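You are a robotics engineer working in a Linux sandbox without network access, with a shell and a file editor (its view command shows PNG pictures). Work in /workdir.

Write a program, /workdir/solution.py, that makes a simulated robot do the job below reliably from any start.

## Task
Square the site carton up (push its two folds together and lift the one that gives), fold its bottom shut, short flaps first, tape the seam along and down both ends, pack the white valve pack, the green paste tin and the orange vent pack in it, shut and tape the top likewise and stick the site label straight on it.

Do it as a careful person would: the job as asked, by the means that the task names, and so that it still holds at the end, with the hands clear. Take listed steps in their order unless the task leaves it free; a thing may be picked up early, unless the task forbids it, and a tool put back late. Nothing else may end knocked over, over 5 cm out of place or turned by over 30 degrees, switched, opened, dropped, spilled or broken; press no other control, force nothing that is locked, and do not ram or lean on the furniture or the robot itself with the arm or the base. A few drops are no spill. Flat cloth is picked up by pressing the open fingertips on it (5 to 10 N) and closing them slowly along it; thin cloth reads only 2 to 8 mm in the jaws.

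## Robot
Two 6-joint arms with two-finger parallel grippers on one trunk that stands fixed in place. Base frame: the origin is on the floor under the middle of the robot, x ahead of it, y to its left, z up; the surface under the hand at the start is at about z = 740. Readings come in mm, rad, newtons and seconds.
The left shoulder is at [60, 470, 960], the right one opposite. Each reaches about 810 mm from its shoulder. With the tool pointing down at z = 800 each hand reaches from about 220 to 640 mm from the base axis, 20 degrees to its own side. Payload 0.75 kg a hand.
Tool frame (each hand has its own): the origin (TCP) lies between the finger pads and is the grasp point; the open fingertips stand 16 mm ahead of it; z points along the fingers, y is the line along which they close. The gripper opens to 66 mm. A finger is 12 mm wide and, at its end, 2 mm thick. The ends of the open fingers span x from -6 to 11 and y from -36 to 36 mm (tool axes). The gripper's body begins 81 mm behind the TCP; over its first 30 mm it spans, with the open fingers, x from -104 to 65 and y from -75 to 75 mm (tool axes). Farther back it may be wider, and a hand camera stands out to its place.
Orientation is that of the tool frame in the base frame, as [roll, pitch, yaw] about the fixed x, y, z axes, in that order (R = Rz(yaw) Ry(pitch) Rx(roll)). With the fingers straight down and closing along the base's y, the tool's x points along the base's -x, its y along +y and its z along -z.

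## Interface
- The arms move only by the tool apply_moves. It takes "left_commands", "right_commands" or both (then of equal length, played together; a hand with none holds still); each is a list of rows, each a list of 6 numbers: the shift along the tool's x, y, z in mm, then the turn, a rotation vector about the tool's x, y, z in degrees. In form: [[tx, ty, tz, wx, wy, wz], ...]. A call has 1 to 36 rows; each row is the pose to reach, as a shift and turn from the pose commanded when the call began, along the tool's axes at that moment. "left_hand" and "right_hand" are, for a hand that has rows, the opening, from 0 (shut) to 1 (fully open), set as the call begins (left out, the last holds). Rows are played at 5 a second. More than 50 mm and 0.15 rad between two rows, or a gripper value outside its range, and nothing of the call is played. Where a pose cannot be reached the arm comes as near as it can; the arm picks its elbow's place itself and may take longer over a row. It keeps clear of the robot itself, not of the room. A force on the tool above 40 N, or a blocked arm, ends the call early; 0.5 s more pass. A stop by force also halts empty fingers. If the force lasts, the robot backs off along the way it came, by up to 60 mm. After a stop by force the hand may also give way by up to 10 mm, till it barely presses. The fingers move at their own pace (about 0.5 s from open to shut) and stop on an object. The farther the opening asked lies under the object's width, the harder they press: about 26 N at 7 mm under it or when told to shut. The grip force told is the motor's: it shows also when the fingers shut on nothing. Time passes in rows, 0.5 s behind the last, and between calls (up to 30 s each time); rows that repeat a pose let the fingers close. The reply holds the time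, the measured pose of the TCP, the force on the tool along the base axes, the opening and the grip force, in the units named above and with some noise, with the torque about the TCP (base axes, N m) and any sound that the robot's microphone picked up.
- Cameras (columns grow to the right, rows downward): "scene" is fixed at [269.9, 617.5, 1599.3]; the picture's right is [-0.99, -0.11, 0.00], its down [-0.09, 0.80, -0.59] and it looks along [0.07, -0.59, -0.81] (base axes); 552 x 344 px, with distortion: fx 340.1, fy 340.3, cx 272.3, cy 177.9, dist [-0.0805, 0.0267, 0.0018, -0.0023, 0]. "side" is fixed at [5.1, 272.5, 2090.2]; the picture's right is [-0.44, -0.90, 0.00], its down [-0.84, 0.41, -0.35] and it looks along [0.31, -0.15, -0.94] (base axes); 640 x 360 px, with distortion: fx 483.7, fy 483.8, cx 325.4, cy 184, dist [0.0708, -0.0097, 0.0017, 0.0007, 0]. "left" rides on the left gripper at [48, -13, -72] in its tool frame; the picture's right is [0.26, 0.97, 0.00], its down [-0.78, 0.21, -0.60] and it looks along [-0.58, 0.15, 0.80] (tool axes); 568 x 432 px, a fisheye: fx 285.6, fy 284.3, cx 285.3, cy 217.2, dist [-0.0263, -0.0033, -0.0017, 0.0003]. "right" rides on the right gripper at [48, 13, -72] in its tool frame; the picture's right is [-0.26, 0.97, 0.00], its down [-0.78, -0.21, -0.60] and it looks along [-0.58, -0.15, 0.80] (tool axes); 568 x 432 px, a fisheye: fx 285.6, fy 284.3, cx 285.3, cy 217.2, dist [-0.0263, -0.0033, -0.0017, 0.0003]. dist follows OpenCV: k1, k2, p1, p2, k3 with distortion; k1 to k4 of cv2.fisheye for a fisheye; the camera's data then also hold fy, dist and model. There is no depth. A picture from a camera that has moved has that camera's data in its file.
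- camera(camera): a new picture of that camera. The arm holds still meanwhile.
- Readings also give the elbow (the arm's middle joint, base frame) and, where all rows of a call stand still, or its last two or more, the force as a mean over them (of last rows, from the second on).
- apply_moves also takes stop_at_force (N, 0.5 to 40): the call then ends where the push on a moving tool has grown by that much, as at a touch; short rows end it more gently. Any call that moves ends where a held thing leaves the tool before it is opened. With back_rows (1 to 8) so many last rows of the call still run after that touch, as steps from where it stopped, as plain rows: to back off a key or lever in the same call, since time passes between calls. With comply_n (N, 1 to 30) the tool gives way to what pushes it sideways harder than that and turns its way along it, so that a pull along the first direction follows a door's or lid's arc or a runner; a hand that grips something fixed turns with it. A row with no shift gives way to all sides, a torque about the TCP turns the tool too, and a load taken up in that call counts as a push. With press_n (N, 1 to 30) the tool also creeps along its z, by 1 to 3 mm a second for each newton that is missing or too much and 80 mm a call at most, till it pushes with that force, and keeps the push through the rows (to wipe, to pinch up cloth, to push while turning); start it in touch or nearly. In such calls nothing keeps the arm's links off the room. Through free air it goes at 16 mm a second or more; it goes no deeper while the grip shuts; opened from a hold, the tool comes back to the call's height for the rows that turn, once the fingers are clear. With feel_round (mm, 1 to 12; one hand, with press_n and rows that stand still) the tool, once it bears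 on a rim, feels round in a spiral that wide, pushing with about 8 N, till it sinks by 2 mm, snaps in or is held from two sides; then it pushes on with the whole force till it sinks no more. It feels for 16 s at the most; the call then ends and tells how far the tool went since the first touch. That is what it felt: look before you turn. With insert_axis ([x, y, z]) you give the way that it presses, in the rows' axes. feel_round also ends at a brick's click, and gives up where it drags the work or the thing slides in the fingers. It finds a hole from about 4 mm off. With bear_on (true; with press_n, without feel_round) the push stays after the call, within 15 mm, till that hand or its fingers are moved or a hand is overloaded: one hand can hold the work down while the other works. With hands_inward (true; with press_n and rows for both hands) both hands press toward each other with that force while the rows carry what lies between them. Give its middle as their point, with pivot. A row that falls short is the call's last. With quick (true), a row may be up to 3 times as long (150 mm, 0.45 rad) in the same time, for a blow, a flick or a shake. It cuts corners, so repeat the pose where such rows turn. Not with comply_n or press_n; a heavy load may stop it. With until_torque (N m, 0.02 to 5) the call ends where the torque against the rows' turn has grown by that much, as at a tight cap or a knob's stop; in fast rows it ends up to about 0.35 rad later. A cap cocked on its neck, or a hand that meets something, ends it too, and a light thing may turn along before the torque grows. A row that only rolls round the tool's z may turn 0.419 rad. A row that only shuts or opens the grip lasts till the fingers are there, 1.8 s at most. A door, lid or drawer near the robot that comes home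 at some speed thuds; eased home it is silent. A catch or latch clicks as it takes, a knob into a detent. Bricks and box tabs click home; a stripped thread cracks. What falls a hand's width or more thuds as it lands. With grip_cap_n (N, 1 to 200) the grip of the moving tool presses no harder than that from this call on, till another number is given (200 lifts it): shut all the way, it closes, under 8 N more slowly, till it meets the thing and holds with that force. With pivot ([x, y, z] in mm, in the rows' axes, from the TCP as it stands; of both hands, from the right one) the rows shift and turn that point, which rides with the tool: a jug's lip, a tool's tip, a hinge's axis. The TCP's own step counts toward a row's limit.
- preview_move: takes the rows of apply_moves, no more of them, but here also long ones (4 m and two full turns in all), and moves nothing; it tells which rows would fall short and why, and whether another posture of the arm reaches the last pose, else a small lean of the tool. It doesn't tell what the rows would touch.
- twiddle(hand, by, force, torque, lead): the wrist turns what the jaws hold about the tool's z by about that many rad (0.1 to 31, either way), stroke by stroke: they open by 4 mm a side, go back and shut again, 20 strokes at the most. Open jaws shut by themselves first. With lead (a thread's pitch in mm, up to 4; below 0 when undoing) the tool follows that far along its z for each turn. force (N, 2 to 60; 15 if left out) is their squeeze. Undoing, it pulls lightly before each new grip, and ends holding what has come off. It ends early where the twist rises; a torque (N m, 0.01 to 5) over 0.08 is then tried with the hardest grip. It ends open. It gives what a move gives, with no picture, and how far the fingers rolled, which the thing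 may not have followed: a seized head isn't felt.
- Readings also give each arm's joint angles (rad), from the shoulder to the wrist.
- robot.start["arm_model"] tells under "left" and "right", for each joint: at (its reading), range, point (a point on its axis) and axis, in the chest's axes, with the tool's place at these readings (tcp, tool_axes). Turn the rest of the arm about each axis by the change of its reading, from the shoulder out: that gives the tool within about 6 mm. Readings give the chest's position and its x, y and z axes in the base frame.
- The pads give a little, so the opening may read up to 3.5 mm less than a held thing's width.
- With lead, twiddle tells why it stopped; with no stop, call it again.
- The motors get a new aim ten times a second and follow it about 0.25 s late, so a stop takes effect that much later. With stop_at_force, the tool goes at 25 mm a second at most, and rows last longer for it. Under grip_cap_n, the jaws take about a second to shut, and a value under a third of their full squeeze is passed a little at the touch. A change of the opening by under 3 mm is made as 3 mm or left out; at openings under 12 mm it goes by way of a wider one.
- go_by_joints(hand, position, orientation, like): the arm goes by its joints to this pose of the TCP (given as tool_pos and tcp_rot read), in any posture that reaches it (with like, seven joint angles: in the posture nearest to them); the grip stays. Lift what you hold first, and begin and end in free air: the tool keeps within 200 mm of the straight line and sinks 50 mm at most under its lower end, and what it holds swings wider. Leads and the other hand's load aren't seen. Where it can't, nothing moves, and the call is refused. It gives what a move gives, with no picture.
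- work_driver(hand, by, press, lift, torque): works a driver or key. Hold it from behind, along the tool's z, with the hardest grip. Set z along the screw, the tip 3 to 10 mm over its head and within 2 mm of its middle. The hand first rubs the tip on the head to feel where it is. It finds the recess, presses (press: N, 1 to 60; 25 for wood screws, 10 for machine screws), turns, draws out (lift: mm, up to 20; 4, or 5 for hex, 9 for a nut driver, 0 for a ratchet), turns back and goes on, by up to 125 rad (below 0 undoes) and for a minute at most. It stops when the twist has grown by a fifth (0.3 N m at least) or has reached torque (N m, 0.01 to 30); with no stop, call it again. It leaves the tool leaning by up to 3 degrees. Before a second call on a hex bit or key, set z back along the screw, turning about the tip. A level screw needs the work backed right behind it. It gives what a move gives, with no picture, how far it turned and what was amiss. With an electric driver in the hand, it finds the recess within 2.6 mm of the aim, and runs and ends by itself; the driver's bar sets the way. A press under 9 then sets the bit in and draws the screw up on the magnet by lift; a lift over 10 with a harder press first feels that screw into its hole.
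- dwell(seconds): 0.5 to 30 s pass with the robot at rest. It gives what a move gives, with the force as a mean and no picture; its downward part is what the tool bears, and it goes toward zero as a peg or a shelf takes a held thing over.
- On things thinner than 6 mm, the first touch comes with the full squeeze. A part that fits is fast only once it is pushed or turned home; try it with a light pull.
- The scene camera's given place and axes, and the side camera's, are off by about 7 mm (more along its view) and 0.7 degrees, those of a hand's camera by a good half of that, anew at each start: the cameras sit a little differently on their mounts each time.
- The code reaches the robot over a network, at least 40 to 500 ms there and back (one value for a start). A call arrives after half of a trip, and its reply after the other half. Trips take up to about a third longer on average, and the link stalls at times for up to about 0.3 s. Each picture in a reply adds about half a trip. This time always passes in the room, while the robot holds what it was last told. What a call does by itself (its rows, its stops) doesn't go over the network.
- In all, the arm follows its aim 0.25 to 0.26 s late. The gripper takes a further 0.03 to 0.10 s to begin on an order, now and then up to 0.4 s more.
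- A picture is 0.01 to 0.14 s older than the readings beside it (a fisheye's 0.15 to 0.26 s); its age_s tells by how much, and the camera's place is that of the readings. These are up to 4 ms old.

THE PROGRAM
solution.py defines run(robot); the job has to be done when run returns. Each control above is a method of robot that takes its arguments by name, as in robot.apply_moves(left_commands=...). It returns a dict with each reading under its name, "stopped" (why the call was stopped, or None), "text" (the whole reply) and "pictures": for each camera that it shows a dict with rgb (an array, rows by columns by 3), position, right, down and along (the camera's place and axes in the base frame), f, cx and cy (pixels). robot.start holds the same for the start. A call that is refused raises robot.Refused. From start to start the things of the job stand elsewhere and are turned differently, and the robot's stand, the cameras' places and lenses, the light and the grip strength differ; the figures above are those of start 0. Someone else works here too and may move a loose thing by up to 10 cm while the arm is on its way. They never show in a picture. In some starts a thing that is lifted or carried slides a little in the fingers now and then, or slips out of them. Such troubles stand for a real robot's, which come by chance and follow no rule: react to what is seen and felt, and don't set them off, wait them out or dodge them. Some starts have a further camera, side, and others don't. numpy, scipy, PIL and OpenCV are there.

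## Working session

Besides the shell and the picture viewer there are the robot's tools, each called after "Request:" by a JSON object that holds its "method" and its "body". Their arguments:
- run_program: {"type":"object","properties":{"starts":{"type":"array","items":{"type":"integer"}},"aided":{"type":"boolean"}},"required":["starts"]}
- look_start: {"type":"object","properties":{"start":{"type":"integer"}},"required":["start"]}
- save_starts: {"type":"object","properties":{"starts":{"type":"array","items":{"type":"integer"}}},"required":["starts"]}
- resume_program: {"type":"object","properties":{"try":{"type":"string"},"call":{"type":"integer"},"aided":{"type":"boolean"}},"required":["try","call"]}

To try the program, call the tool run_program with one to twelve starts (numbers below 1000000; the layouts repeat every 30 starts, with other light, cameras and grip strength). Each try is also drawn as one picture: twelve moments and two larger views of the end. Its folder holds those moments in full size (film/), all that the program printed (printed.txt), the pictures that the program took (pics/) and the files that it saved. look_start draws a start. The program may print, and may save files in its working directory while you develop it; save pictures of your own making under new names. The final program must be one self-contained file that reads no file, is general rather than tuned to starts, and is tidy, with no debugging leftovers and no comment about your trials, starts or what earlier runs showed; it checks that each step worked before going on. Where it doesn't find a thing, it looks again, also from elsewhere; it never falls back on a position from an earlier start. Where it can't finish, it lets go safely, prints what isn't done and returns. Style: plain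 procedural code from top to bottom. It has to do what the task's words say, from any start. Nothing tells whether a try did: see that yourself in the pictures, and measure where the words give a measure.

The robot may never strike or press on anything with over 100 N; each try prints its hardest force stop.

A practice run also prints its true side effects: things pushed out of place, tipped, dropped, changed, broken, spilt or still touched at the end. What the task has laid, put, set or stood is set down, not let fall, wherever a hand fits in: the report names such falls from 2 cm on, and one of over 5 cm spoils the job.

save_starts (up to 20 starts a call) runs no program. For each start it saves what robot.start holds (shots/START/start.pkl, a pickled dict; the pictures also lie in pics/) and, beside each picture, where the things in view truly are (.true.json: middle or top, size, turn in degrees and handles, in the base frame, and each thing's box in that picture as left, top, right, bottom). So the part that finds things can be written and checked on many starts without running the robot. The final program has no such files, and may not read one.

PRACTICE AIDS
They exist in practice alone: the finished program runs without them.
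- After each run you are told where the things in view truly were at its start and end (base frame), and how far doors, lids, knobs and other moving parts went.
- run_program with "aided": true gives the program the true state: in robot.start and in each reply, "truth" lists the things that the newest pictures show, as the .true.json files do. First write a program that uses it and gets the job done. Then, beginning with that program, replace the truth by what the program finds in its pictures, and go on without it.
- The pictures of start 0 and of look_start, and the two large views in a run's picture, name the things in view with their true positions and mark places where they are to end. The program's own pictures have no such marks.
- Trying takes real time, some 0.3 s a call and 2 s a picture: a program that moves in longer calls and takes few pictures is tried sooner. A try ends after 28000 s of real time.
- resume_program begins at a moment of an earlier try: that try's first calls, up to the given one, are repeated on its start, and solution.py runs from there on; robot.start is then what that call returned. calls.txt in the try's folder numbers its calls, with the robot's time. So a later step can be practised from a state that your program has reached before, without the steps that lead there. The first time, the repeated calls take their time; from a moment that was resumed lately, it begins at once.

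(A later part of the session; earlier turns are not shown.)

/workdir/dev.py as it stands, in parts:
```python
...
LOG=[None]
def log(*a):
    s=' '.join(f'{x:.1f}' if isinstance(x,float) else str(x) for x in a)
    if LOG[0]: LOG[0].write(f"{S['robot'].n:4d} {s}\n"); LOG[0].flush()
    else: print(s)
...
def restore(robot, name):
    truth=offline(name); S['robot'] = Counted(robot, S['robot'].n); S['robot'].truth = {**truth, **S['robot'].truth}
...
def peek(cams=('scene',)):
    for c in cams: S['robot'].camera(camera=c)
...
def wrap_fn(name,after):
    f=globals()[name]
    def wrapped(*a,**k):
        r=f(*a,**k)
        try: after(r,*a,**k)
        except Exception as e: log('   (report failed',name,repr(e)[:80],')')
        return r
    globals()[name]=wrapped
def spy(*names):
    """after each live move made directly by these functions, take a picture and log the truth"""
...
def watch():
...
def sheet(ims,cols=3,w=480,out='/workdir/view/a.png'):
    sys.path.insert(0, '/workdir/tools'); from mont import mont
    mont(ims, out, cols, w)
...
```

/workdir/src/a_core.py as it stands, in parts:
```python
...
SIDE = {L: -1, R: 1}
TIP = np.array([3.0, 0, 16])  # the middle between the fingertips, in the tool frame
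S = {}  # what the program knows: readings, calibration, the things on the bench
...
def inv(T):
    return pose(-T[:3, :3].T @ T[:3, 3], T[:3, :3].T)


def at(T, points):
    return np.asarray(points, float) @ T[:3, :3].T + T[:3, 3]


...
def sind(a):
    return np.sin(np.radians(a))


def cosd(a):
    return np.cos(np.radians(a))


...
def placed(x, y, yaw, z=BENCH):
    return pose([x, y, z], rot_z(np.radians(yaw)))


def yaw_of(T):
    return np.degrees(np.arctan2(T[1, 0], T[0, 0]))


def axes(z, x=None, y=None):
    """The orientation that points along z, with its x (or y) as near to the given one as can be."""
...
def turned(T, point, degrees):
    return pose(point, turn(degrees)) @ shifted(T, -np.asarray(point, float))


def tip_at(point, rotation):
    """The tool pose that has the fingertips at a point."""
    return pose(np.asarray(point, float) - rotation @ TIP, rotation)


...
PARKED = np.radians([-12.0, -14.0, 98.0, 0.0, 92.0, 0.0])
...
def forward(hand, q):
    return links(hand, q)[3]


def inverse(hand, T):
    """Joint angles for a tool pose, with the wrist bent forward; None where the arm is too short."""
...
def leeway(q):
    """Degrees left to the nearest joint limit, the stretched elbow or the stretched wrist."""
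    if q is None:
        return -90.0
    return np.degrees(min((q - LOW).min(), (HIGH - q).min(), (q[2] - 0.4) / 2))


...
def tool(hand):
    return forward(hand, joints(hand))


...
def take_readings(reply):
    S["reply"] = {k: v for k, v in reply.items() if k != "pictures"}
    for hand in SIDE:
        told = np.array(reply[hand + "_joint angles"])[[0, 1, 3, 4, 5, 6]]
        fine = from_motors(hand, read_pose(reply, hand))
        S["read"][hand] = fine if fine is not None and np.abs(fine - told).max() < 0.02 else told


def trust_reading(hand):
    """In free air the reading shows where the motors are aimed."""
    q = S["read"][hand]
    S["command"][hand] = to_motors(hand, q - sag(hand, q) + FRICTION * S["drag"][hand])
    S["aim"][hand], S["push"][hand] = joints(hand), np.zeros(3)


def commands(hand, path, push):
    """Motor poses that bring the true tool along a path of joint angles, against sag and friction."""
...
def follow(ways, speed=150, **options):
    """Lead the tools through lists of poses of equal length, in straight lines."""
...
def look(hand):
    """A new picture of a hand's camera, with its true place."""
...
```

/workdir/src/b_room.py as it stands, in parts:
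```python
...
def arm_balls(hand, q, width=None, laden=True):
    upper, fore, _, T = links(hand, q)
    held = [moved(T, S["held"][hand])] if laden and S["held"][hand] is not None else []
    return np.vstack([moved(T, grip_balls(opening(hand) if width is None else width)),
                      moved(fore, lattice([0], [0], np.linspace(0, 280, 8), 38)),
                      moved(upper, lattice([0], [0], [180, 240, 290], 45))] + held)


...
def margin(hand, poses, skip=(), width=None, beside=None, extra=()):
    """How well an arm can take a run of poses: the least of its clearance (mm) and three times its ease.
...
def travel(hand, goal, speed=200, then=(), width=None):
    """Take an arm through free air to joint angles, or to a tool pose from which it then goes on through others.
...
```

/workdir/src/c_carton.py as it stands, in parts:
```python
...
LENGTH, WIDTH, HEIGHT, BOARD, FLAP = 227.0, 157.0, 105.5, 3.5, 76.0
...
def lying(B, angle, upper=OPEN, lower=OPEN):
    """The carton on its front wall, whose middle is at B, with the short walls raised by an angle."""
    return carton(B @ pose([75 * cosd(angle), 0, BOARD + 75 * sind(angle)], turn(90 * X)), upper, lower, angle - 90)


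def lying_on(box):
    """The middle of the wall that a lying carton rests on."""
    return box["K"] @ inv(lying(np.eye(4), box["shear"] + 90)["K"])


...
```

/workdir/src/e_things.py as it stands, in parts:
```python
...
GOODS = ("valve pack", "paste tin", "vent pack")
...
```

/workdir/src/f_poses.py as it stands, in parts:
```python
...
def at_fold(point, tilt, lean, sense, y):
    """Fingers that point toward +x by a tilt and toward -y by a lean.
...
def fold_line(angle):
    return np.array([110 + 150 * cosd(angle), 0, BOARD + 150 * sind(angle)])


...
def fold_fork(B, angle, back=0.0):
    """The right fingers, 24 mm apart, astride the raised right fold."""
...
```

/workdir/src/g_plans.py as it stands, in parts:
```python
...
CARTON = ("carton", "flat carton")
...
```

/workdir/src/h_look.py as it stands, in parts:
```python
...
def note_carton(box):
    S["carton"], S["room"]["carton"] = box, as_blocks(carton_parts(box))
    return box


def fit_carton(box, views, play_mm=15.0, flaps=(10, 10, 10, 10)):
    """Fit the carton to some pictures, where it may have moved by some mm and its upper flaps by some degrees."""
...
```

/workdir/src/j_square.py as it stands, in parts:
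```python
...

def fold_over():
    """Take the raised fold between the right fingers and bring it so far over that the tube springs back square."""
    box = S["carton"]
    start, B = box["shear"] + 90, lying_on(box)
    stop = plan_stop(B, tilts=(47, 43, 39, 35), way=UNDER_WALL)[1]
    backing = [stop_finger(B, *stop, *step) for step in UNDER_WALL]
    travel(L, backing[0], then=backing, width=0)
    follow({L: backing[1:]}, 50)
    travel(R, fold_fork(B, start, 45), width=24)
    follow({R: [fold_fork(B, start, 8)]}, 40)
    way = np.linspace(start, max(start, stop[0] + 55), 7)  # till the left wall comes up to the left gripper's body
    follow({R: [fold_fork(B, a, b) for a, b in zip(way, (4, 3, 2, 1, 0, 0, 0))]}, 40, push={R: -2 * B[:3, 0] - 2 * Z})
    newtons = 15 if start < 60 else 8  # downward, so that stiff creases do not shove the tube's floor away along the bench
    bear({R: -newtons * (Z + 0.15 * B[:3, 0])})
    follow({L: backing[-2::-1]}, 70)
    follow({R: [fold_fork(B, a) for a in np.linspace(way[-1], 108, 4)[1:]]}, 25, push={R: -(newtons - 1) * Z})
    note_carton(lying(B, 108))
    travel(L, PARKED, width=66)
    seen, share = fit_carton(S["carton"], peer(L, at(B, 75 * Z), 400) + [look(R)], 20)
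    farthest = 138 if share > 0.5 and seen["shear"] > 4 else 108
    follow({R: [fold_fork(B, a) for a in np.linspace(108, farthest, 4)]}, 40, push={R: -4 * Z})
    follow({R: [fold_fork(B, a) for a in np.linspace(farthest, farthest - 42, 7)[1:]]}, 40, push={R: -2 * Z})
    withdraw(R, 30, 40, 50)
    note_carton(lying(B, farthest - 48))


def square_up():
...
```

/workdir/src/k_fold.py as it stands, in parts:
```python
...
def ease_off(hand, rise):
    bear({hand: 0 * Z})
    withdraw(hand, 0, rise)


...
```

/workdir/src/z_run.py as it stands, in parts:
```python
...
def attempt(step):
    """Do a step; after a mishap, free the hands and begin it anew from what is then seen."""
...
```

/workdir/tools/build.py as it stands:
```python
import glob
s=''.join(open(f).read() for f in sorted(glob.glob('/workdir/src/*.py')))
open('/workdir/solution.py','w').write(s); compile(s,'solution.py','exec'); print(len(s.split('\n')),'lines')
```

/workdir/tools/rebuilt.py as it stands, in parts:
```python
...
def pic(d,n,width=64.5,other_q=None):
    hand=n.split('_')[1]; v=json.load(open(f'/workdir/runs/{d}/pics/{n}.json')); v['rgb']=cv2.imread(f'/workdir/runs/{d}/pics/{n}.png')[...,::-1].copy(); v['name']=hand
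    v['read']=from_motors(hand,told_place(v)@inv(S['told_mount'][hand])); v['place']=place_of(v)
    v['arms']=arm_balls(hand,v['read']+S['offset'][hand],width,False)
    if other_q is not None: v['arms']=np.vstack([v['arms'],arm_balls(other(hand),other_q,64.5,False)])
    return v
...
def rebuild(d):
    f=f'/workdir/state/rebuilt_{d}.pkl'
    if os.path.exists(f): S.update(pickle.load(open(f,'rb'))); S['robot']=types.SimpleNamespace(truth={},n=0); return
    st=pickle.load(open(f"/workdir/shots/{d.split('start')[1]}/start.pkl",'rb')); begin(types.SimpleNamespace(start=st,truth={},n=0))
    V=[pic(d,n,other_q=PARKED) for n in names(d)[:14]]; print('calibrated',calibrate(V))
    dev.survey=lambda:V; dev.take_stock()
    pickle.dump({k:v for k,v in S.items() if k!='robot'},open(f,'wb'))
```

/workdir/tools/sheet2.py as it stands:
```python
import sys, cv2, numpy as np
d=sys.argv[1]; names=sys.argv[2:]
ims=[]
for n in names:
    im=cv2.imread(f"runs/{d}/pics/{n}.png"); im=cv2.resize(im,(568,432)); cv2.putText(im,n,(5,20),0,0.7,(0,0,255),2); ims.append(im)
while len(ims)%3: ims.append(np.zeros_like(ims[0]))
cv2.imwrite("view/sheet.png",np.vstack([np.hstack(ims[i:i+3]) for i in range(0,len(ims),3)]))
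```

View /workdir/view/sheet.png

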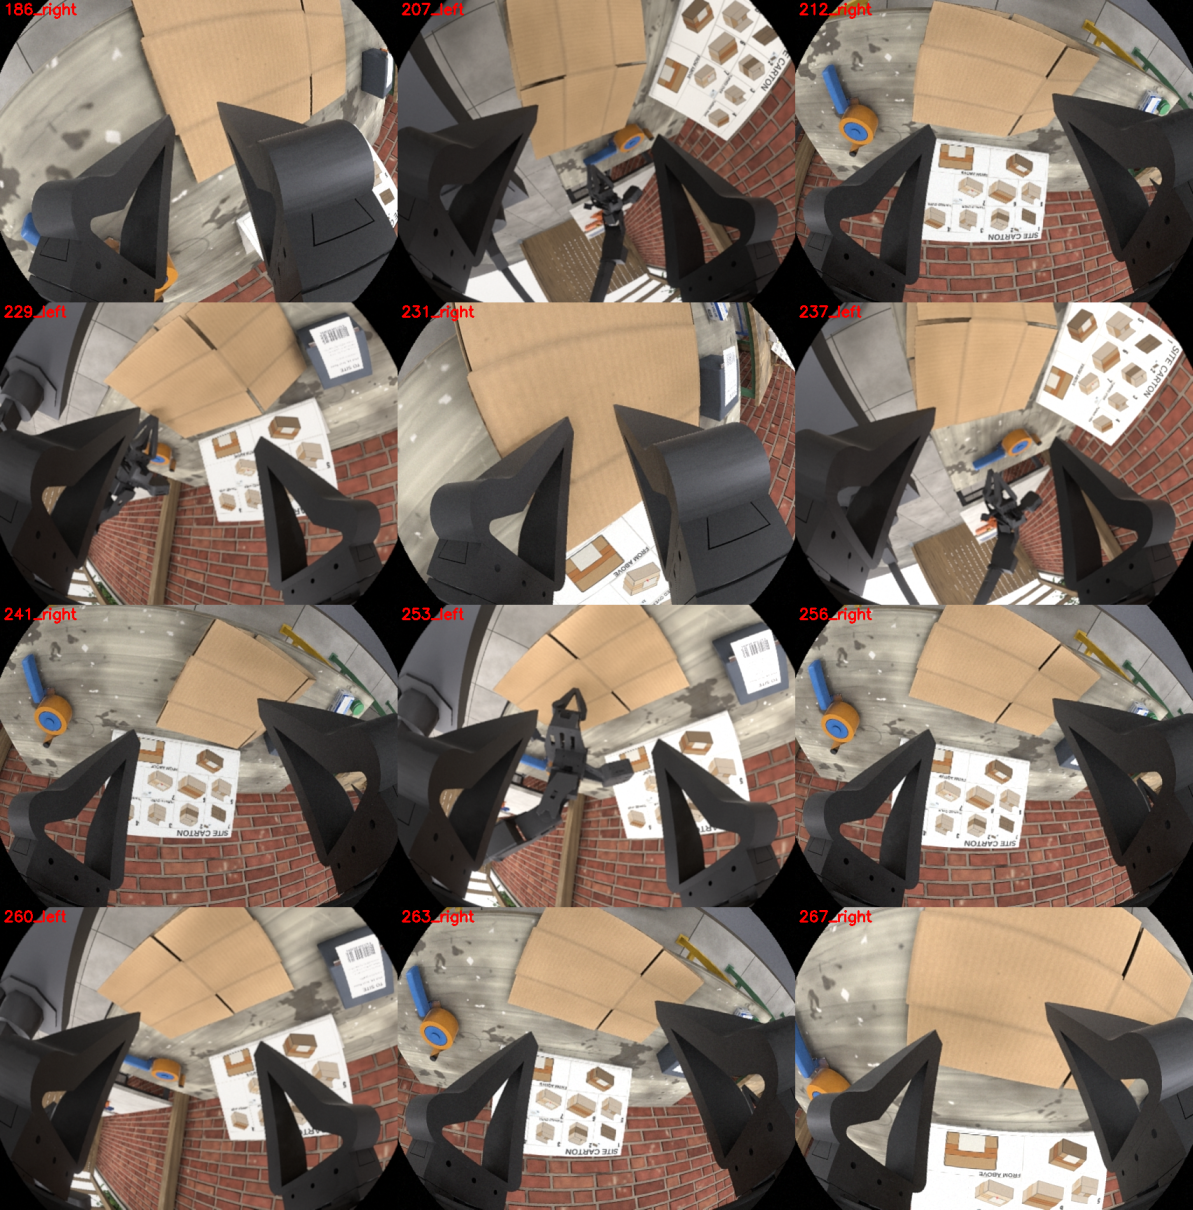

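```bash
cd /workdir && cat > /tmp/t27.py <<'EOF'
import sys; sys.path.insert(0,'/workdir/tools')
from rebuilt import *
np.set_printoptions(precision=1)
for d,a,b in pickle.load(open('/tmp/forks.pkl','rb')):
    if not os.path.exists(f'state/rebuilt_{d}.pkl'): continue
    rebuild(d)
    for n in GOODS+('flat carton','tape gun'): S['room'].pop(n,None)
    v=pic(d,b,24); q=v['read']+S['offset'][R]; T=forward(R,q); B=T@inv(fold_fork(np.eye(4),108)); B=placed(*B[:2,3],yaw_of(B))
    seen,share=fit_carton(lying(B,108),[pic(d,a,other_q=q),v],20)
    B=lying_on(seen)
    hold=[round(margin(L,[B@tip_at([20,0,WIDTH+2],axes([sind(t),0,-cosd(t)],x=s*X))],CARTON,66,arm_balls(R,inverse(R,fold_fork(B,90)),24))) for s in (1,-1) for t in (15,30,45)]
    hold+=[round(margin(L,[B@tip_at([20,0,WIDTH+2],axes([sind(t),0,-cosd(t)],x=s*Y))],CARTON,0,arm_balls(R,inverse(R,fold_fork(B,90)),24))) for s in (1,-1) for t in (15,30,45)]
    print(d,a,'%.2f %.0f'%(share,seen['shear']),at(inv(T)@B,fold_line(seen['shear']+90)),hold)
EOF
python3 /tmp/t27.py; sed -n '/^def make_way/,/^def backed/p' src/b_room.py; sed -n '/^def margin/,/^def route/p' src/b_room.py
```

```text
118_start142 229_left 0.81 16 [-1.3  1.2 11.4] [-320, 45, 72, -320, 42, 69, -320, 45, 48, -320, 42, 69]
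118_start142 260_left 0.84 20 [-4.3  1.3 12.6] [-320, 49, 75, -320, 46, 73, -320, 49, 51, -320, 46, 73]
118_start160 228_left 0.76 20 [-7.3  1.1 13.1] [-320, -320, 23, -320, -320, 19, -320, -320, 24, -320, -320, 18]
118_start160 258_left 0.85 25 [-11.6   2.8  14.3] [-320, -320, 20, -320, -320, 14, -320, -320, 20, -320, -320, 14]
118_start167 216_left 0.87 13 [-5.4 -1.1  9.2] [-320, -320, -320, -320, -320, -320, -320, -320, -320, -320, -320, -320]
118_start167 245_left 0.86 11 [-4.6 -1.1 10.5] [-320, -320, -320, -320, -320, -320, -320, -320, -320, -320, -320, -320]
118_start170 229_left 0.28 25 [ 1.7 10.3 16. ] [-320, -320, -320, -320, -320, -320, -320, -320, -320, -320, -320, -320]
118_start170 344_left 0.90 19 [-2.4  1.3 12.6] [-320, -320, -320, -320, -320, -320, -320, -320, -320, -320, -320, -320]
119_start157 183_left 0.89 15 [-4.5 -1.   9.7] [-320, -320, -320, -320, -320, -320, -320, -320, -320, -320, -320, -320]
119_start157 214_left 0.85 17 [-3.  -0.3 12.1] [-320, -320, -320, -320, -320, -320, -320, -320, -320, -320, -320, -320]
120_start600013 209_left 0.96 19 [-2.5  0.8 11.8] [-320, -320, -320, -320, -320, -320, -320, -320, -320, -320, -320, -320]
120_start600013 239_left 0.96 24 [-3.9  1.3 11.9] [-320, -320, -320, -320, -320, -320, -320, -320, -320, -320, -320, -320]
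120_start600017 265_left 0.89 16 [-3.   0.3 10.9] [-320, -320, -320, -320, -320, -320, -320, -320, -320, -320, -320, -320]
120_start600017 293_left 0.86 17 [-7.6  0.2 11.5] [-320, -320, -320, -320, -320, -320, -320, -320, -320, -320, -320, -320]
122_start172 261_left 0.81 19 [-3.2  0.7 10.6] [-320, 36, 69, -320, 31, 66, -320, 35, 68, -320, 33, 66]
122_start172 291_left 0.76 18 [-1.   0.3 11.4] [-320, 45, 74, -320, 40, 71, -320, 44, 73, -320, 41, 72]
122_start178 265_left 0.79 17 [-3.   1.2 11.8] [-320, -320, 13, -320, -320, 4, -320, -320, 11, -320, -320, 6]
122_start178 297_left 0.83 19 [-2.8  0.7 11.8] [-320, -320, 16, -320, -320, 9, -320, -320, 15, -320, -320, 11]
122_start183 208_left 0.76 17 [-5.9  0.1 11.4] [3, 50, 74, -320, 47, 72, 2, 50, 33, -320, 47, 72]
122_start183 239_left 0.86 33 [  0.7 -12.6  15.8] [-320, 41, 68, -320, 37, 66, -320, 41, 52, -320, 37, 66]
def make_way(hand, poses):
    """Park the other arm, if it is idle and would be in the way at some poses."""
    idle = other(hand)
    if opening(idle) > 60 and not S["push"][idle].any():
        beside = arm_balls(idle, S["aim"][idle])
        if min(apart(arm_balls(hand, q), beside) for q in solved(hand, poses)) < 45:
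            travel(idle, PARKED)


def travel(hand, goal, speed=200, then=(), width=None):
    """Take an arm through free air to joint angles, or to a tool pose from which it then goes on through others.

    The fingers close to a given width on the way, but open to it only at the end."""
    if goal.shape == (4, 4):
        make_way(hand, [goal, *then])
        goal = reached(hand, goal)
    wider = width is not None and width > opening(hand) + 3
    for q in route(hand, goal)[1:]:
        swing({hand: q}, speed, grip=None if width is None or wider else {hand: width})
    if wider:
        set_grip(hand, width)


def backed(T, by):
def margin(hand, poses, skip=(), width=None, beside=None, extra=()):
    """How well an arm can take a run of poses: the least of its clearance (mm) and three times its ease.

    It is to keep clear of the room, of some extra blocks and of the balls beside it."""
    path = [inverse(hand, T) for T in poses]
    least = 3 * min(ease(q) for q in path)
    if least < 0:
        return least - 50
    if len(path) > 1 and np.abs(np.diff(path, axis=0)).max() > 1.7:
        return -50.0
    blocks = room(skip) + list(extra)
    for q in path:
        balls = arm_balls(hand, q, width)
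        least = min(least, distance(balls, blocks), 999 if beside is None else apart(balls, beside))
    return least


def choose(rate, options, enough=20.0):
    """The first option that is rated well enough, or else the best one; with its rating."""
    best = (-9999.0, None)
    for option in options:
        best = max(best, (rate(*option), option), key=lambda b: b[0])
        if best[0] >= enough:
            break
    return best


LEVERS = np.array([600, 600, 500, 250, 300, 150])  # mm by which the hand moves for each joint's turn by 1 rad


def route(hand, goal, keep=25.0):
```

```bash
cd /workdir && python3 - <<'EOF'
p='src/j_square.py'; s=open(p).read()
s=s.replace('''def fold_over():
''','''def lever_out(box):
    """Free a right fingertip from the slit of the raised fold, by rocking the hand over its other fingertip."""
    B = lying_on(box)
    note_carton(lying(B, 90))
    travel(L, PARKED, width=66)
    way = [B @ at_fold(fold_line(angle), -tilt, 0, 1, -12) for angle, tilt in ((box["shear"] / 2 + 90, 40), (90, 30), (90, 1))]
    way += [turned(way[-1], at(way[-1], TIP + 12 * Y), -by * B[:3, 1]) for by in (8, 16, 24)]
    follow({R: [T for T in way if leeway(inverse(R, T)) > 1]}, 30, push={R: -3 * Z})
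    ease_off(R, 60)


def fold_over():
''')
s=s.replace('''    farthest = 138 if''','''    if share > 0.6 and at(inv(tool(R)) @ lying_on(seen), fold_line(seen["shear"] + 90))[1] < -8:
        return lever_out(seen)
    farthest = 138 if''')
open(p,'w').write(s)
EOF
cat > /tmp/t28.py <<'EOF'
import sys; sys.path.insert(0,'/workdir/tools')
from rebuilt import *
last=None
for d,a,b in pickle.load(open('/tmp/forks.pkl','rb')):
    if d==last: continue
    last=d; rebuild('122_start183')
    v=pic(d,b,24); T=forward(R,v['read']); B=T@inv(fold_fork(np.eye(4),108)); B=placed(*B[:2,3],yaw_of(B))
    way=[B @ at_fold(fold_line(angle), -tilt, 0, 1, -12) for angle, tilt in ((105, 40), (90, 30), (90, 1))]
    way += [turned(way[-1], at(way[-1], TIP + 12 * Y), -by * B[:3, 1]) for by in (8, 16, 24)]
    print(d[9:],[round(leeway(inverse(R,T))) for T in way],end='; ')
print([ (at(inv(B)@T,TIP-12*Y).round(),at(inv(B)@T,TIP+12*Y).round()) for T in way])
EOF
python3 /tmp/t28.py
cat > solution.py <<'EOF'
import sys; sys.path.insert(0,'/workdir'); sys.path.insert(0,'/workdir/tools')
import dev
from dev import *
from rebuilt import pic
def run(robot):
    LOG[0]=open('log.txt','w'); dev.print=log
    restore(robot,'x183'); take_readings(robot.start)
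    for h in SIDE: trust_reading(h)
    B=lying_on(S['carton']); S['aim'][R]=inverse(R,fold_fork(B,98)); S['push'][R]=-8*Z
    S["command"][R], S["drag"][R], S["aim"][R], S["push"][R]=commands(R,[inverse(R,fold_fork(B,a)) for a in (103,108)],-7*Z)[-1]
    seen,share=fit_carton(lying(B,108),[look(L),look(R)],20)
    log(share,at(inv(tool(R)) @ lying_on(seen), fold_line(seen["shear"] + 90)))
    watch(); spy('lever_out','ease_off','withdraw')
    wrap_fn('play',lambda r,paths,*a,**k: R in paths and peek(('right',)))
    dev.lever_out(seen)
EOF
```

```text
142 [29, 29, 17, 12, 5, -90]; 143 [40, 39, 32, 29, 26, 23]; 148 [32, 31, 29, 28, 27, 26]; 160 [35, 35, 23, 19, 14, 7]; 161 [45, 44, 40, 38, 36, 35]; 167 [43, 42, 36, 34, 32, 30]; 170 [49, 50, 44, 42, 40, 38]; 171 [36, 35, 38, 38, 39, 39]; 150 [39, 38, 33, 31, 29, 27]; 152 [28, 27, 28, 28, 28, 28]; 153 [36, 36, 23, 19, 14, 7]; 155 [46, 46, 39, 36, 33, 31]; 156 [38, 37, 36, 36, 35, 34]; 157 [41, 41, 34, 31, 29, 26]; 158 [43, 43, 34, 31, 29, 25]; 159 [40, 39, 37, 36, 35, 34]; 162 [35, 34, 33, 33, 32, 31]; 163 [34, 32, 36, 36, 37, 37]; 164 [39, 38, 38, 37, 37, 36]; 166 [38, 37, 36, 35, 34, 34]; 177 [33, 32, 33, 34, 34, 34]; 179 [37, 36, 36, 35, 35, 34]; 600006 [38, 37, 36, 35, 34, 33]; 600009 [39, 38, 37, 36, 35, 34]; 600013 [34, 33, 36, 36, 37, 37]; 600017 [41, 40, 35, 33, 31, 30]; 600020 [45, 48, 46, 44, 42, 39]; 600021 [38, 37, 39, 39, 39, 39]; 172 [30, 29, 21, 18, 14, 10]; 173 [40, 39, 31, 29, 26, 23]; 175 [43, 42, 36, 34, 32, 29]; 176 [46, 45, 42, 41, 40, 38]; 178 [36, 35, 30, 28, 26, 24]; 180 [40, 39, 34, 32, 30, 28]; 181 [36, 35, 35, 34, 34, 33]; 182 [28, 27, 28, 28, 28, 28]; 183 [36, 36, 23, 19, 13, 6]; 184 [42, 41, 34, 31, 28, 25]; 600017 [41, 41, 35, 33, 31, 29]; [(array([ 71.,  -6., 148.]), array([ 53.,  -6., 164.])),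 (array([110.,  -6., 154.]), array([ 89.,  -6., 166.])), (array([110.,  -6., 154.]), array([ 86.,  -6., 154.])), (array([110.,  -6., 157.]), array([ 86.,  -6., 154.])), (array([109.,  -6., 160.]), array([ 86.,  -6., 154.])), (array([108.,  -6., 163.]), array([ 86.,  -6., 154.]))]
```

Request:
{"method": "resume_program", "body": {"try": "122_start183", "call": 201, "aided": true}}

```text
start 183: the program ran to its end; ended at 480 s after 15 calls; force stops 0; side effects: none; picture: runs/126_start183/film.png
truly, at the start (base frame, mm): site carton middle [415.0, 25.0, 742.0], turned -90.0 degrees; white valve pack middle [358.0, 182.0, 759.0], turned 168.0 degrees; site carton inside top [370.0, 25.0, 818.0], turned -90.0 degrees; green paste tin middle [583.0, 135.0, 758.0], turned -13.0 degrees; orange vent pack middle [320.0, 335.0, 756.0], turned 155.0 degrees; site label middle [530.0, 250.0, 815.0], turned -90.0 degrees; site carton back bottom flap middle [326.0, -125.0, 751.0], turned to 0.0 degrees (shut 90.0, open 0.0); label feeder middle [556.0, 250.0, 777.0], turned -90.0 degrees; site carton front bottom flap middle [326.0, 25.0, 742.0], turned to 0.0 degrees (shut 90.0, open 0.0); site carton right bottom flap middle [330.0, -160.0, 744.0], turned to -0.0 degrees (shut 90.0, open 0.0); site carton left bottom flap middle [330.0, 60.0, 748.0], turned to 0.0 degrees (shut 90.0, open 0.0); site carton back wall middle [415.0, -125.0, 751.0], turned to 178.0 degrees (shut 90.0, open 0.0); site carton right wall middle [415.0, -160.0, 744.0], turned to 2.0 degrees (shut 90.0, open 0.0); site carton left wall middle [415.0, 60.0, 748.0], turned to 2.0 degrees (shut 90.0, open 0.0); site carton back top flap middle [504.0, -125.0, 751.0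], turned to 0.0 degrees (shut 90.0, open 0.0); site carton right top flap middle [500.0, -160.0, 744.0], turned to -0.0 degrees (shut 90.0, open 0.0)
truly, at the end (base frame, mm): site carton middle [402.0, -112.0, 742.0], turned -88.0 degrees; white valve pack middle [424.0, 360.0, 759.0], turned 143.0 degrees; green paste tin middle [581.0, 379.0, 758.0], turned -12.0 degrees; orange vent pack middle [320.0, 335.0, 756.0], turned 155.0 degrees; site label middle [530.0, 250.0, 815.0], turned -90.0 degrees; site carton back wall middle [403.0, -150.0, 891.0], turned to 104.8 degrees (shut 90.0, open 0.0); site carton back bottom flap middle [314.0, -153.0, 891.0], turned to 0.0 degrees (shut 90.0, open 0.0); site carton back top flap middle [492.0, -147.0, 891.0], turned to 0.0 degrees (shut 90.0, open 0.0); site carton right wall middle [406.0, -243.0, 816.0], turned to 75.2 degrees (shut 90.0, open 0.0); site carton left wall middle [399.0, -19.0, 817.0], turned to 75.2 degrees (shut 90.0, open 0.0); site carton right bottom flap middle [321.0, -245.0, 816.0], turned to -0.0 degrees (shut 90.0, open 0.0); site carton right top flap middle [491.0, -240.0, 816.0], turned to -0.0 degrees (shut 90.0, open 0.0); site carton left bottom flap middle [314.0, -23.0, 816.0], turned to 1.3 degrees (shut 90.0, open 0.0); site carton left top flap middle [483.0, -16.0, 817.0], turned to -0.0 degrees (shut 90.0, open 0.0); site carton front bottom flap middle [313.0, -115.0, 743.0], turned to 1.1 degrees (shut 90.0, open 0.0); site carton front top flap middle [490.0, -109.0, 743.0], turned to 1.2 degrees (shut 90.0, open 0.0)
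truly, parts that move: site carton back bottom flap turns from 90 (shut) to 0 (open) degrees: 0 at the start, 0 to 0 on the way, 0 at the end; site carton front bottom flap turns from 90 (shut) to 0 (open) degrees: 0 at the start, 0 to 1.3 on the way, 1.1 at the end; site carton right bottom flap turns from 90 (shut) to 0 (open) degrees: -0 at the start, -0 to -0 on the way, -0 at the end; site carton left bottom flap turns from 90 (shut) to 0 (open) degrees: 0 at the start, 0 to 2.4 on the way, 1.3 at the end; site carton back wall turns from 90 (shut) to 0 (open) degrees: 178 at the start, 56.3 to 178 on the way, 104.8 at the end; site carton right wall turns from 90 (shut) to 0 (open) degrees: 2 at the start, 2 to 123.7 on the way, 75.2 at the end; site carton left wall turns from 90 (shut) to 0 (open) degrees: 2 at the start, 2 to 123.7 on the way, 75.2 at the end; site carton back top flap turns from 90 (shut) to 0 (open) degrees: 0 at the start, 0 to 0 on the way, 0 at the end
```

```bash
cd /workdir && python3 tools/build.py; cat runs/126_start183/log.txt | cut -c1-190; P=$(ls runs/126_start183/pics | grep right.png | sort -n | sed 's/.png//' | tail -3); echo $P; python3 tools/sheet2.py 126_start183 $P; python3 -c "
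import cv2; im=cv2.imread('view/sheet.png'); cv2.imwrite('view/sheet.png',cv2.resize(im,None,fx=.8,fy=.8,interpolation=cv2.INTER_AREA))"
```

```text
2790 lines
 188 0.9 [  1.  -12.4  16.9]
 192    lever_out:116 R lag[-6.5  0.9 -9.8] F[-8. -9.  0.] w23.8 K[-16. -33. -10.][-10.  -2.   2.] up[-0.  0. nan  1.] sh25
 195    ease_off:103 R lag[-5.3  1.5 -4.9] F[-2. -3. -2.] w23.8 K[-16. -38.  -7.][-8. -1.  2.] up[-0.  0. nan  1.] sh20
 198    withdraw:185 R lag[0. 0. 0.] F[ 1.  0. -4.] w23.8 K[ -9. -38.  26.][-4.  8. -5.] up[ 0. nan nan  1.] sh-15
253_right 256_right 259_right
```

View /workdir/view/sheet.png

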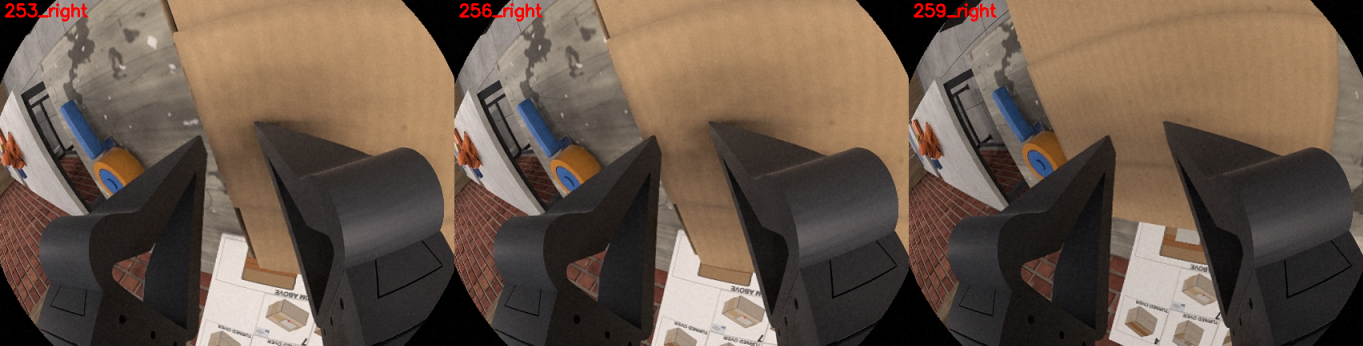

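```bash
cd /workdir && cat > solution.py <<'EOF'
import sys; sys.path.insert(0,'/workdir'); sys.path.insert(0,'/workdir/tools')
import dev
from dev import *
def run(robot):
    LOG[0]=open('log.txt','w'); dev.print=log
    restore(robot,'x183'); take_readings(robot.start)
    for h in SIDE: trust_reading(h)
    B=lying_on(S['carton']); S['aim'][R]=inverse(R,fold_fork(B,98)); S['push'][R]=-8*Z
    S["command"][R], S["drag"][R], S["aim"][R], S["push"][R]=commands(R,[inverse(R,fold_fork(B,a)) for a in (103,108)],-7*Z)[-1]
    seen,share=fit_carton(lying(B,108),[look(L),look(R)],20)
    watch()
    dev.lever_out(seen); S['overfolds']=2
    attempt(dev.square_up); attempt(dev.stand_up); log('done')
EOF
```

```text
(no output)
```

Request:
{"method": "resume_program", "body": {"try": "122_start183", "call": 201, "aided": true}}

```text
start 183: the program ran to its end; ended at 592 s after 59 calls; force stops 0; side effects: none; picture: runs/127_start183/film.png
truly, at the start (base frame, mm): site carton middle [415.0, 25.0, 742.0], turned -90.0 degrees; white valve pack middle [358.0, 182.0, 759.0], turned 168.0 degrees; site carton inside top [370.0, 25.0, 818.0], turned -90.0 degrees; green paste tin middle [583.0, 135.0, 758.0], turned -13.0 degrees; orange vent pack middle [320.0, 335.0, 756.0], turned 155.0 degrees; site label middle [530.0, 250.0, 815.0], turned -90.0 degrees; site carton back bottom flap middle [326.0, -125.0, 751.0], turned to 0.0 degrees (shut 90.0, open 0.0); label feeder middle [556.0, 250.0, 777.0], turned -90.0 degrees; site carton front bottom flap middle [326.0, 25.0, 742.0], turned to 0.0 degrees (shut 90.0, open 0.0); site carton right bottom flap middle [330.0, -160.0, 744.0], turned to -0.0 degrees (shut 90.0, open 0.0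); site carton left bottom flap middle [330.0, 60.0, 748.0], turned to 0.0 degrees (shut 90.0, open 0.0); site carton back wall middle [415.0, -125.0, 751.0], turned to 178.0 degrees (shut 90.0, open 0.0); site carton right wall middle [415.0, -160.0, 744.0], turned to 2.0 degrees (shut 90.0, open 0.0); site carton left wall middle [415.0, 60.0, 748.0], turned to 2.0 degrees (shut 90.0, open 0.0); site carton back top flap middle [504.0, -125.0, 751.0], turned to 0.0 degrees (shut 90.0, open 0.0); site carton right top flap middle [500.0, -160.0, 744.0], turned to -0.0 degrees (shut 90.0, open 0.0)
truly, at the end (base frame, mm): site carton middle [341.0, -210.0, 866.0], turned -36.0 degrees; white valve pack middle [424.0, 360.0, 759.0], turned 143.0 degrees; site carton inside top [386.0, -148.0, 911.0], turned -36.0 degrees; green paste tin middle [581.0, 379.0, 758.0], turned -12.0 degrees; orange vent pack middle [320.0, 335.0, 756.0], turned 155.0 degrees; site label middle [530.0, 250.0, 815.0], turned -90.0 degrees; site carton left bottom flap middle [304.0, -89.0, 951.0], turned to 1.3 degrees (shut 90.0, open 0.0); site carton front bottom flap middle [342.0, -209.0, 955.0], turned to 1.1 degrees (shut 90.0, open 0.0); site carton back bottom flap middle [447.0, -98.0, 955.0], turned to 0.0 degrees (shut 90.0, open 0.0); site carton left wall middle [303.0, -88.0, 866.0], turned to 82.2 degrees (shut 90.0, open 0.0); site carton right bottom flap middle [484.0, -220.0, 951.0], turned to 0.0 degrees (shut 90.0, open 0.0); site carton back wall middle [447.0, -98.0, 866.0], turned to 97.8 degrees (shut 90.0, open 0.0); site carton left top flap middle [303.0, -88.0, 782.0], turned to -0.0 degrees (shut 90.0, open 0.0); site carton right wall middle [485.0,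 -220.0, 866.0], turned to 82.2 degrees (shut 90.0, open 0.0); site carton front top flap middle [341.0, -209.0, 778.0], turned to 0.9 degrees (shut 90.0, open 0.0); site carton back top flap middle [447.0, -98.0, 778.0], turned to 0.0 degrees (shut 90.0, open 0.0)
truly, parts that move: site carton back bottom flap turns from 90 (shut) to 0 (open) degrees: 0 at the start, 0 to 0 on the way, 0 at the end; site carton front bottom flap turns from 90 (shut) to 0 (open) degrees: 0 at the start, 0 to 1.2 on the way, 1.1 at the end; site carton right bottom flap turns from 90 (shut) to 0 (open) degrees: -0 at the start, -0 to -0 on the way, 0 at the end; site carton left bottom flap turns from 90 (shut) to 0 (open) degrees: 0 at the start, 0 to 1.4 on the way, 1.3 at the end; site carton back wall turns from 90 (shut) to 0 (open) degrees: 178 at the start, 45.9 to 178 on the way, 97.8 at the end; site carton right wall turns from 90 (shut) to 0 (open) degrees: 2 at the start, 2 to 134.1 on the way, 82.2 at the end; site carton left wall turns from 90 (shut) to 0 (open) degrees: 2 at the start, 2 to 134.1 on the way, 82.2 at the end; site carton back top flap turns from 90 (shut) to 0 (open) degrees: 0 at the start, 0 to 0 on the way, 0 at the end
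```

```bash
cd /workdir && python3 tools/build.py; cat $(ls -dt runs/*start183 | head -1)/log.txt | cut -c1-190
```

```text
2790 lines
 200 square_up share 0.94 K [ 405. -132.  816.] -88 err [-2.4  0.3  0.4] [-0.1 -0.2 -0.4] upper [ 0. -4.  1. -2.] true [-0.  0.  1.  1.] shear -15/-15
 200 stop (np.float64(56.2176322933658), (47, 0, 1))
 208   [stopped: stopped in row 6 (right hand): the held thing left the tool; the commanded pose is now the square_up/fold_over ]
 216 fork check 19 0.78 true 18.9
 226 square_up share 0.57 K [ 408. -116.  818.] -90 err [-2.9  1.   0.1] [-0.1 -0.  -0.2] upper [ 0. -0.  1.  1.] true [0. 0. 1. 1.] shear -7/-7
 243 stand_up share 0.95 K [ 396. -154.  866.] -36 err [-1.9 -0.2  0.7] [ 0.   0.  -0.2] upper [-0.  1.  2.  0.] true [0. 0. 1. 1.] shear -7/-8
 243 done
```

```bash
cd /workdir && python3 - <<'EOF'
p='src/j_square.py'; s=open(p).read()
s=s.replace('''            fold_over()
            S["overfolds"] = min(S.get("overfolds", 0) + 1, 3)
''','''            fold_over()
''')
s=s.replace('''    note_carton(lying(B, farthest - 48))
''','''    note_carton(lying(B, farthest - 48))
    S["overfolds"] = min(S.get("overfolds", 0) + (farthest > 108), 3)
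''')
open(p,'w').write(s)
EOF
awk 'length>125' src/*.py; python3 tools/build.py && python3 -c "import solution" && cp solution.py old/solution_128.py && cp -r src old/src_128 && diff old/solution_121.py solution.py
```

```text
    way = [B @ at_fold(fold_line(angle), -tilt, 0, 1, -12) for angle, tilt in ((box["shear"] / 2 + 90, 40), (90, 30), (90, 1))]
2790 lines
2168a2169,2179
> def lever_out(box):
>     """Free a right fingertip from the slit of the raised fold, by rocking the hand over its other fingertip."""
>     B = lying_on(box)
>     note_carton(lying(B, 90))
>     travel(L, PARKED, width=66)
>     way = [B @ at_fold(fold_line(angle), -tilt, 0, 1, -12) for angle, tilt in ((box["shear"] / 2 + 90, 40), (90, 30), (90, 1))]
>     way += [turned(way[-1], at(way[-1], TIP + 12 * Y), -by * B[:3, 1]) for by in (8, 16, 24)]
>     follow({R: [T for T in way if leeway(inverse(R, T)) > 1]}, 30, push={R: -3 * Z})
>     ease_off(R, 60)
> 
> 
2187a2199,2200
>     if share > 0.6 and at(inv(tool(R)) @ lying_on(seen), fold_line(seen["shear"] + 90))[1] < -8:
>         return lever_out(seen)
2192a2206
>     S["overfolds"] = min(S.get("overfolds", 0) + (farthest > 108), 3)
2205c2219
<         box = see_carton(S["carton"], play_mm=20, others=[lying(B, angle) for angle in (2, 15, 28, 60, 90)])
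---
>         box = see_carton(S["carton"], play_mm=20, others=[lying(B, angle) for angle in (2, 15, 28, 45, 60, 75, 90, 105)])
2217d2230
<             S["overfolds"] = min(S.get("overfolds", 0) + 1, 3)
```

Request:
{"method": "run_program", "body": {"starts": [185,186,187,188,189,190,191,192,193,194,195,213]}}

```text
start 185: the program ran to its end; ended at 1972 s after 838 calls; force stops 0; side effects: none; picture: runs/128_start185/film.png
truly, at the start (base frame, mm): site carton middle [423.0, -116.0, 742.0], turned -93.0 degrees; white valve pack middle [445.0, 146.0, 759.0], turned 69.0 degrees; site carton inside top [378.0, -113.0, 818.0], turned -93.0 degrees; green paste tin middle [532.0, 293.0, 758.0], turned 38.0 degrees; orange vent pack middle [309.0, 281.0, 756.0], turned -130.0 degrees; site label middle [562.0, 133.0, 815.0], turned -76.0 degrees; label feeder middle [588.0, 140.0, 777.0], turned -76.0 degrees; site carton left bottom flap middle [340.0, -75.0, 748.0], turned to 0.0 degrees (shut 90.0, open 0.0); site carton front bottom flap middle [334.0, -110.0, 742.0], turned to 0.0 degrees (shut 90.0, open 0.0); site carton left wall middle [425.0, -81.0, 748.0], turned to 2.0 degrees (shut 90.0, open 0.0); site carton back bottom flap middle [325.0, -260.0, 751.0], turned to 0.0 degrees (shut 90.0, open 0.0); site carton back wall middle [414.0, -265.0, 751.0], turned to 178.0 degrees (shut 90.0, open 0.0); site carton left top flap middle [510.0, -86.0, 748.0], turned to 0.0 degrees (shut 90.0, open 0.0); site carton front top flap middle [512.0, -121.0, 742.0], turned to 0.0 degrees (shut 90.0, open 0.0); site carton back top flap middle [503.0, -271.0, 751.0], turned to 0.0 degrees (shut 90.0, open 0.0)
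truly, at the end (base frame, mm): site carton middle [503.0, -197.0, 792.0], turned -65.0 degrees; white valve pack middle [417.0, -163.0, 766.0], turned 26.0 degrees; site carton inside top [434.0, -230.0, 748.0], turned -65.0 degrees; green paste tin middle [491.0, -274.0, 765.0], turned -2.0 degrees; orange vent pack middle [456.0, -214.0, 760.0], turned -157.0 degrees; site label middle [562.0, 133.0, 815.0], turned -76.0 degrees; site carton right top flap middle [480.0, -329.0, 877.0], turned to -0.0 degrees (shut 90.0, open 0.0); site carton back top flap middle [363.0, -258.0, 881.0], turned to 0.8 degrees (shut 90.0, open 0.0); blue tape gun middle [494.0, -597.0, 769.0], turned 14.0 degrees; site carton right wall middle [480.0, -329.0, 792.0], turned to 91.8 degrees (shut 90.0, open 0.0); site carton back wall middle [362.0, -258.0, 792.0], turned to 88.2 degrees (shut 90.0, open 0.0); site carton front top flap middle [504.0, -197.0, 881.0], turned to -1.1 degrees (shut 90.0, open 0.0); site carton right bottom flap middle [465.0, -294.0, 746.0], turned to 89.8 degrees (shut 90.0, open 0.0)
truly, parts that move: site carton left bottom flap turns from 90 (shut) to 0 (open) degrees: 0 at the start, -3.6 to 134.9 on the way, 89.8 at the end; site carton front bottom flap turns from 90 (shut) to 0 (open) degrees: 0 at the start, -9.5 to 90.3 on the way, 90.1 at the end; site carton left wall turns from 90 (shut) to 0 (open) degrees: 2 at the start, 2 to 134.8 on the way, 91.8 at the end; site carton back bottom flap turns from 90 (shut) to 0 (open) degrees: 0 at the start, -1.1 to 90.3 on the way, 90.1 at the end; site carton back wall turns from 90 (shut) to 0 (open) degrees: 178 at the start, 45.2 to 178 on the way, 88.2 at the end; site carton left top flap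 turns from 90 (shut) to 0 (open) degrees: 0 at the start, 0 to 0 on the way, 0 at the end; site carton front top flap turns from 90 (shut) to 0 (open) degrees: 0 at the start, -2.8 to 5.7 on the way, -1.1 at the end; site carton back top flap turns from 90 (shut) to 0 (open) degrees: 0 at the start, -1.5 to 6.8 on the way, 0.8 at the end
Mishap: the short flap has jammed between the fingers
Tape: 227 mm along the seam, and down the ends 50 mm and 50 mm
Mishap: the carton does not look as it should
Mishap: the carton does not look as it should
Mishap: the carton does not look as it should
Mishap: the carton does not look as it should
Mishap: the carton does not look as it should
Mishap: the carton does not look as it should
Mishap: the carton does not look as it should
Mishap: the carton does not look as it should
Not done: fold its top shut; tape the top; stick the label on; put the tape gun back; clear the hands

start 186: the program ran to its end; ended at 2090 s after 900 calls; force stops 0; side effects: none; picture: runs/128_start186/film.png
truly, at the start (base frame, mm): white valve pack middle [357.0, 89.0, 759.0], turned 55.0 degrees; site carton inside top [484.0, -220.0, 818.0], turned -101.0 degrees; green paste tin middle [457.0, 204.0, 758.0], turned -17.0 degrees; orange vent pack middle [562.0, 146.0, 756.0], turned -82.0 degrees; site label middle [580.0, 0.0, 815.0], turned -90.0 degrees; site carton front bottom flap middle [441.0, -212.0, 742.0], turned to 0.0 degrees (shut 90.0, open 0.0); site carton left bottom flap middle [452.0, -178.0, 748.0], turned to 0.0 degrees (shut 90.0, open 0.0); site carton back bottom flap middle [412.0, -359.0, 751.0], turned to 0.0 degrees (shut 90.0, open 0.0); site carton left wall middle [535.0, -194.0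, 748.0], turned to 2.0 degrees (shut 90.0, open 0.0); site carton back wall middle [500.0, -376.0, 751.0], turned to 178.0 degrees (shut 90.0, open 0.0); site carton left top flap middle [618.0, -210.0, 748.0], turned to 0.0 degrees (shut 90.0, open 0.0); site carton front top flap middle [615.0, -246.0, 742.0], turned to 0.0 degrees (shut 90.0, open 0.0); site carton back top flap middle [587.0, -393.0, 751.0], turned to 0.0 degrees (shut 90.0, open 0.0); label feeder middle [606.0, 0.0, 777.0], turned -90.0 degrees
truly, at the end (base frame, mm): site carton middle [480.0, -99.0, 792.0], turned -34.0 degrees; white valve pack middle [390.0, -114.0, 766.0], turned 61.0 degrees; site carton inside top [437.0, -163.0, 748.0], turned -34.0 degrees; green paste tin middle [513.0, -173.0, 765.0], turned -20.0 degrees; orange vent pack middle [449.0, -143.0, 759.0], turned -119.0 degrees; site label middle [455.0, -136.0, 845.0], turned -123.0 degrees; blue tape gun middle [464.0, -635.0, 769.0], turned 9.0 degrees; site carton back top flap middle [416.0, -195.0, 843.0], turned to 90.1 degrees (shut 90.0, open 0.0); site carton back wall middle [395.0, -227.0, 792.0], turned to 90.3 degrees (shut 90.0, open 0.0); site carton right top flap middle [499.0, -204.0, 839.0], turned to 90.0 degrees (shut 90.0, open 0.0)
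truly, parts that move: site carton front bottom flap turns from 90 (shut) to 0 (open) degrees: 0 at the start, -7.1 to 90.3 on the way, 90 at the end; site carton left bottom flap turns from 90 (shut) to 0 (open) degrees: 0 at the start, 0 to 140.1 on the way, 89.7 at the end; site carton back bottom flap turns from 90 (shut) to 0 (open) degrees: 0 at the start, -0.5 to 90.3 on the way, 90 at the end; site carton left wall turns from 90 (shut) to 0 (open) degrees: 2 at the start, 2 to 134 on the way, 89.7 at the end; site carton back wall turns from 90 (shut) to 0 (open) degrees: 178 at the start, 46 to 178 on the way, 90.3 at the end; site carton left top flap turns from 90 (shut) to 0 (open) degrees: 0 at the start, 0 to 127.6 on the way, 90 at the end; site carton front top flap turns from 90 (shut) to 0 (open) degrees: 0 at the start, -2.7 to 90.3 on the way, 90.3 at the end; site carton back top flap turns from 90 (shut) to 0 (open) degrees: 0 at the start, -1 to 90.3 on the way, 90.1 at the end
Mishap: the valve pack is no longer where it was
Tape: 227 mm along the seam, and down the ends 50 mm and 50 mm
Tape: 227 mm along the seam, and down the ends 50 mm and 50 mm
Label: 1.1 degrees askew
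The carton is packed, taped and labelled.

start 187: the program ran to its end; ended at 1898 s after 870 calls; force stops 0; side effects: none; picture: runs/128_start187/film.png
truly, at the start (base frame, mm): site carton middle [436.0, -106.0, 742.0], turned -86.0 degrees; white valve pack middle [322.0, 173.0, 759.0], turned 131.0 degrees; site carton inside top [391.0, -109.0, 818.0], turned -86.0 degrees; green paste tin middle [375.0, 342.0, 758.0], turned 79.0 degrees; orange vent pack middle [455.0, 257.0, 756.0], turned -59.0 degrees; site label middle [560.0, 132.0, 815.0], turned -72.0 degrees; site carton left bottom flap middle [349.0, -77.0, 748.0], turned to 0.0 degrees (shut 90.0, open 0.0); site carton front bottom flap middle [347.0, -112.0, 742.0], turned to 0.0 degrees (shut 90.0, open 0.0); site carton left wall middle [434.0, -71.0, 748.0], turned to 2.0 degrees (shut 90.0, open 0.0); site carton back bottom flap middle [357.0, -262.0, 751.0], turned to 0.0 degrees (shut 90.0, open 0.0); site carton left top flap middle [518.0, -66.0, 748.0], turned to 0.0 degrees (shut 90.0, open 0.0); site carton front top flap middle [525.0, -101.0, 742.0], turned to 0.0 degrees (shut 90.0, open 0.0); site carton back wall middle [445.0, -256.0, 751.0], turned to 178.0 degrees (shut 90.0, open 0.0); label feeder middle [585.0, 140.0, 777.0], turned -72.0 degrees; site carton back top flap middle [534.0, -250.0, 751.0], turned to 0.0 degrees (shut 90.0, open 0.0)
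truly, at the end (base frame, mm): site carton middle [458.0, -92.0, 792.0], turned -40.0 degrees; white valve pack middle [371.0, -97.0, 766.0], turned -131.0 degrees; site carton inside top [409.0, -151.0, 748.0], turned -40.0 degrees; green paste tin middle [478.0, -169.0, 765.0], turned 50.0 degrees; orange vent pack middle [425.0, -132.0, 759.0], turned 49.0 degrees; site label middle [428.0, -125.0, 845.0], turned -132.0 degrees; blue tape gun middle [455.0, -466.0, 769.0], turned 22.0 degrees; site carton back top flap middle [384.0, -181.0, 843.0], turned to 90.1 degrees (shut 90.0, open 0.0); site carton right top flap middle [465.0, -199.0, 839.0], turned to 90.0 degrees (shut 90.0, open 0.0); site carton back wall middle [359.0, -210.0, 792.0], turned to 90.0 degrees (shut 90.0, open 0.0)
truly, parts that move: site carton left bottom flap turns from 90 (shut) to 0 (open) degrees: 0 at the start, 0 to 136 on the way, 89.7 at the end; site carton front bottom flap turns from 90 (shut) to 0 (open) degrees: 0 at the start, -3.8 to 90.3 on the way, 90 at the end; site carton left wall turns from 90 (shut) to 0 (open) degrees: 2 at the start, 2 to 132.8 on the way, 90 at the end; site carton back bottom flap turns from 90 (shut) to 0 (open) degrees: 0 at the start, -0.6 to 90.3 on the way, 90 at the end; site carton left top flap turns from 90 (shut) to 0 (open) degrees: 0 at the start, 0 to 125.2 on the way, 90 at the end; site carton front top flap turns from 90 (shut) to 0 (open) degrees: 0 at the start, -0.2 to 90.3 on the way, 90.3 at the end; site carton back wall turns from 90 (shut) to 0 (open) degrees: 178 at the start, 47.2 to 178 on the way, 90 at the end; site carton back top flap turns from 90 (shut) to 0 (open) degrees: 0 at the start, -2 to 90.3 on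 the way, 90.1 at the end
Tape: 227 mm along the seam, and down the ends 50 mm and 50 mm
Tape: 227 mm along the seam, and down the ends 50 mm and 50 mm
Label: -0.8 degrees askew
The carton is packed, taped and labelled.

start 188: the program ran to its end; ended at 1807 s after 905 calls; force stops 1, the hardest at 40 N; side effects: none; picture: runs/128_start188/film.png
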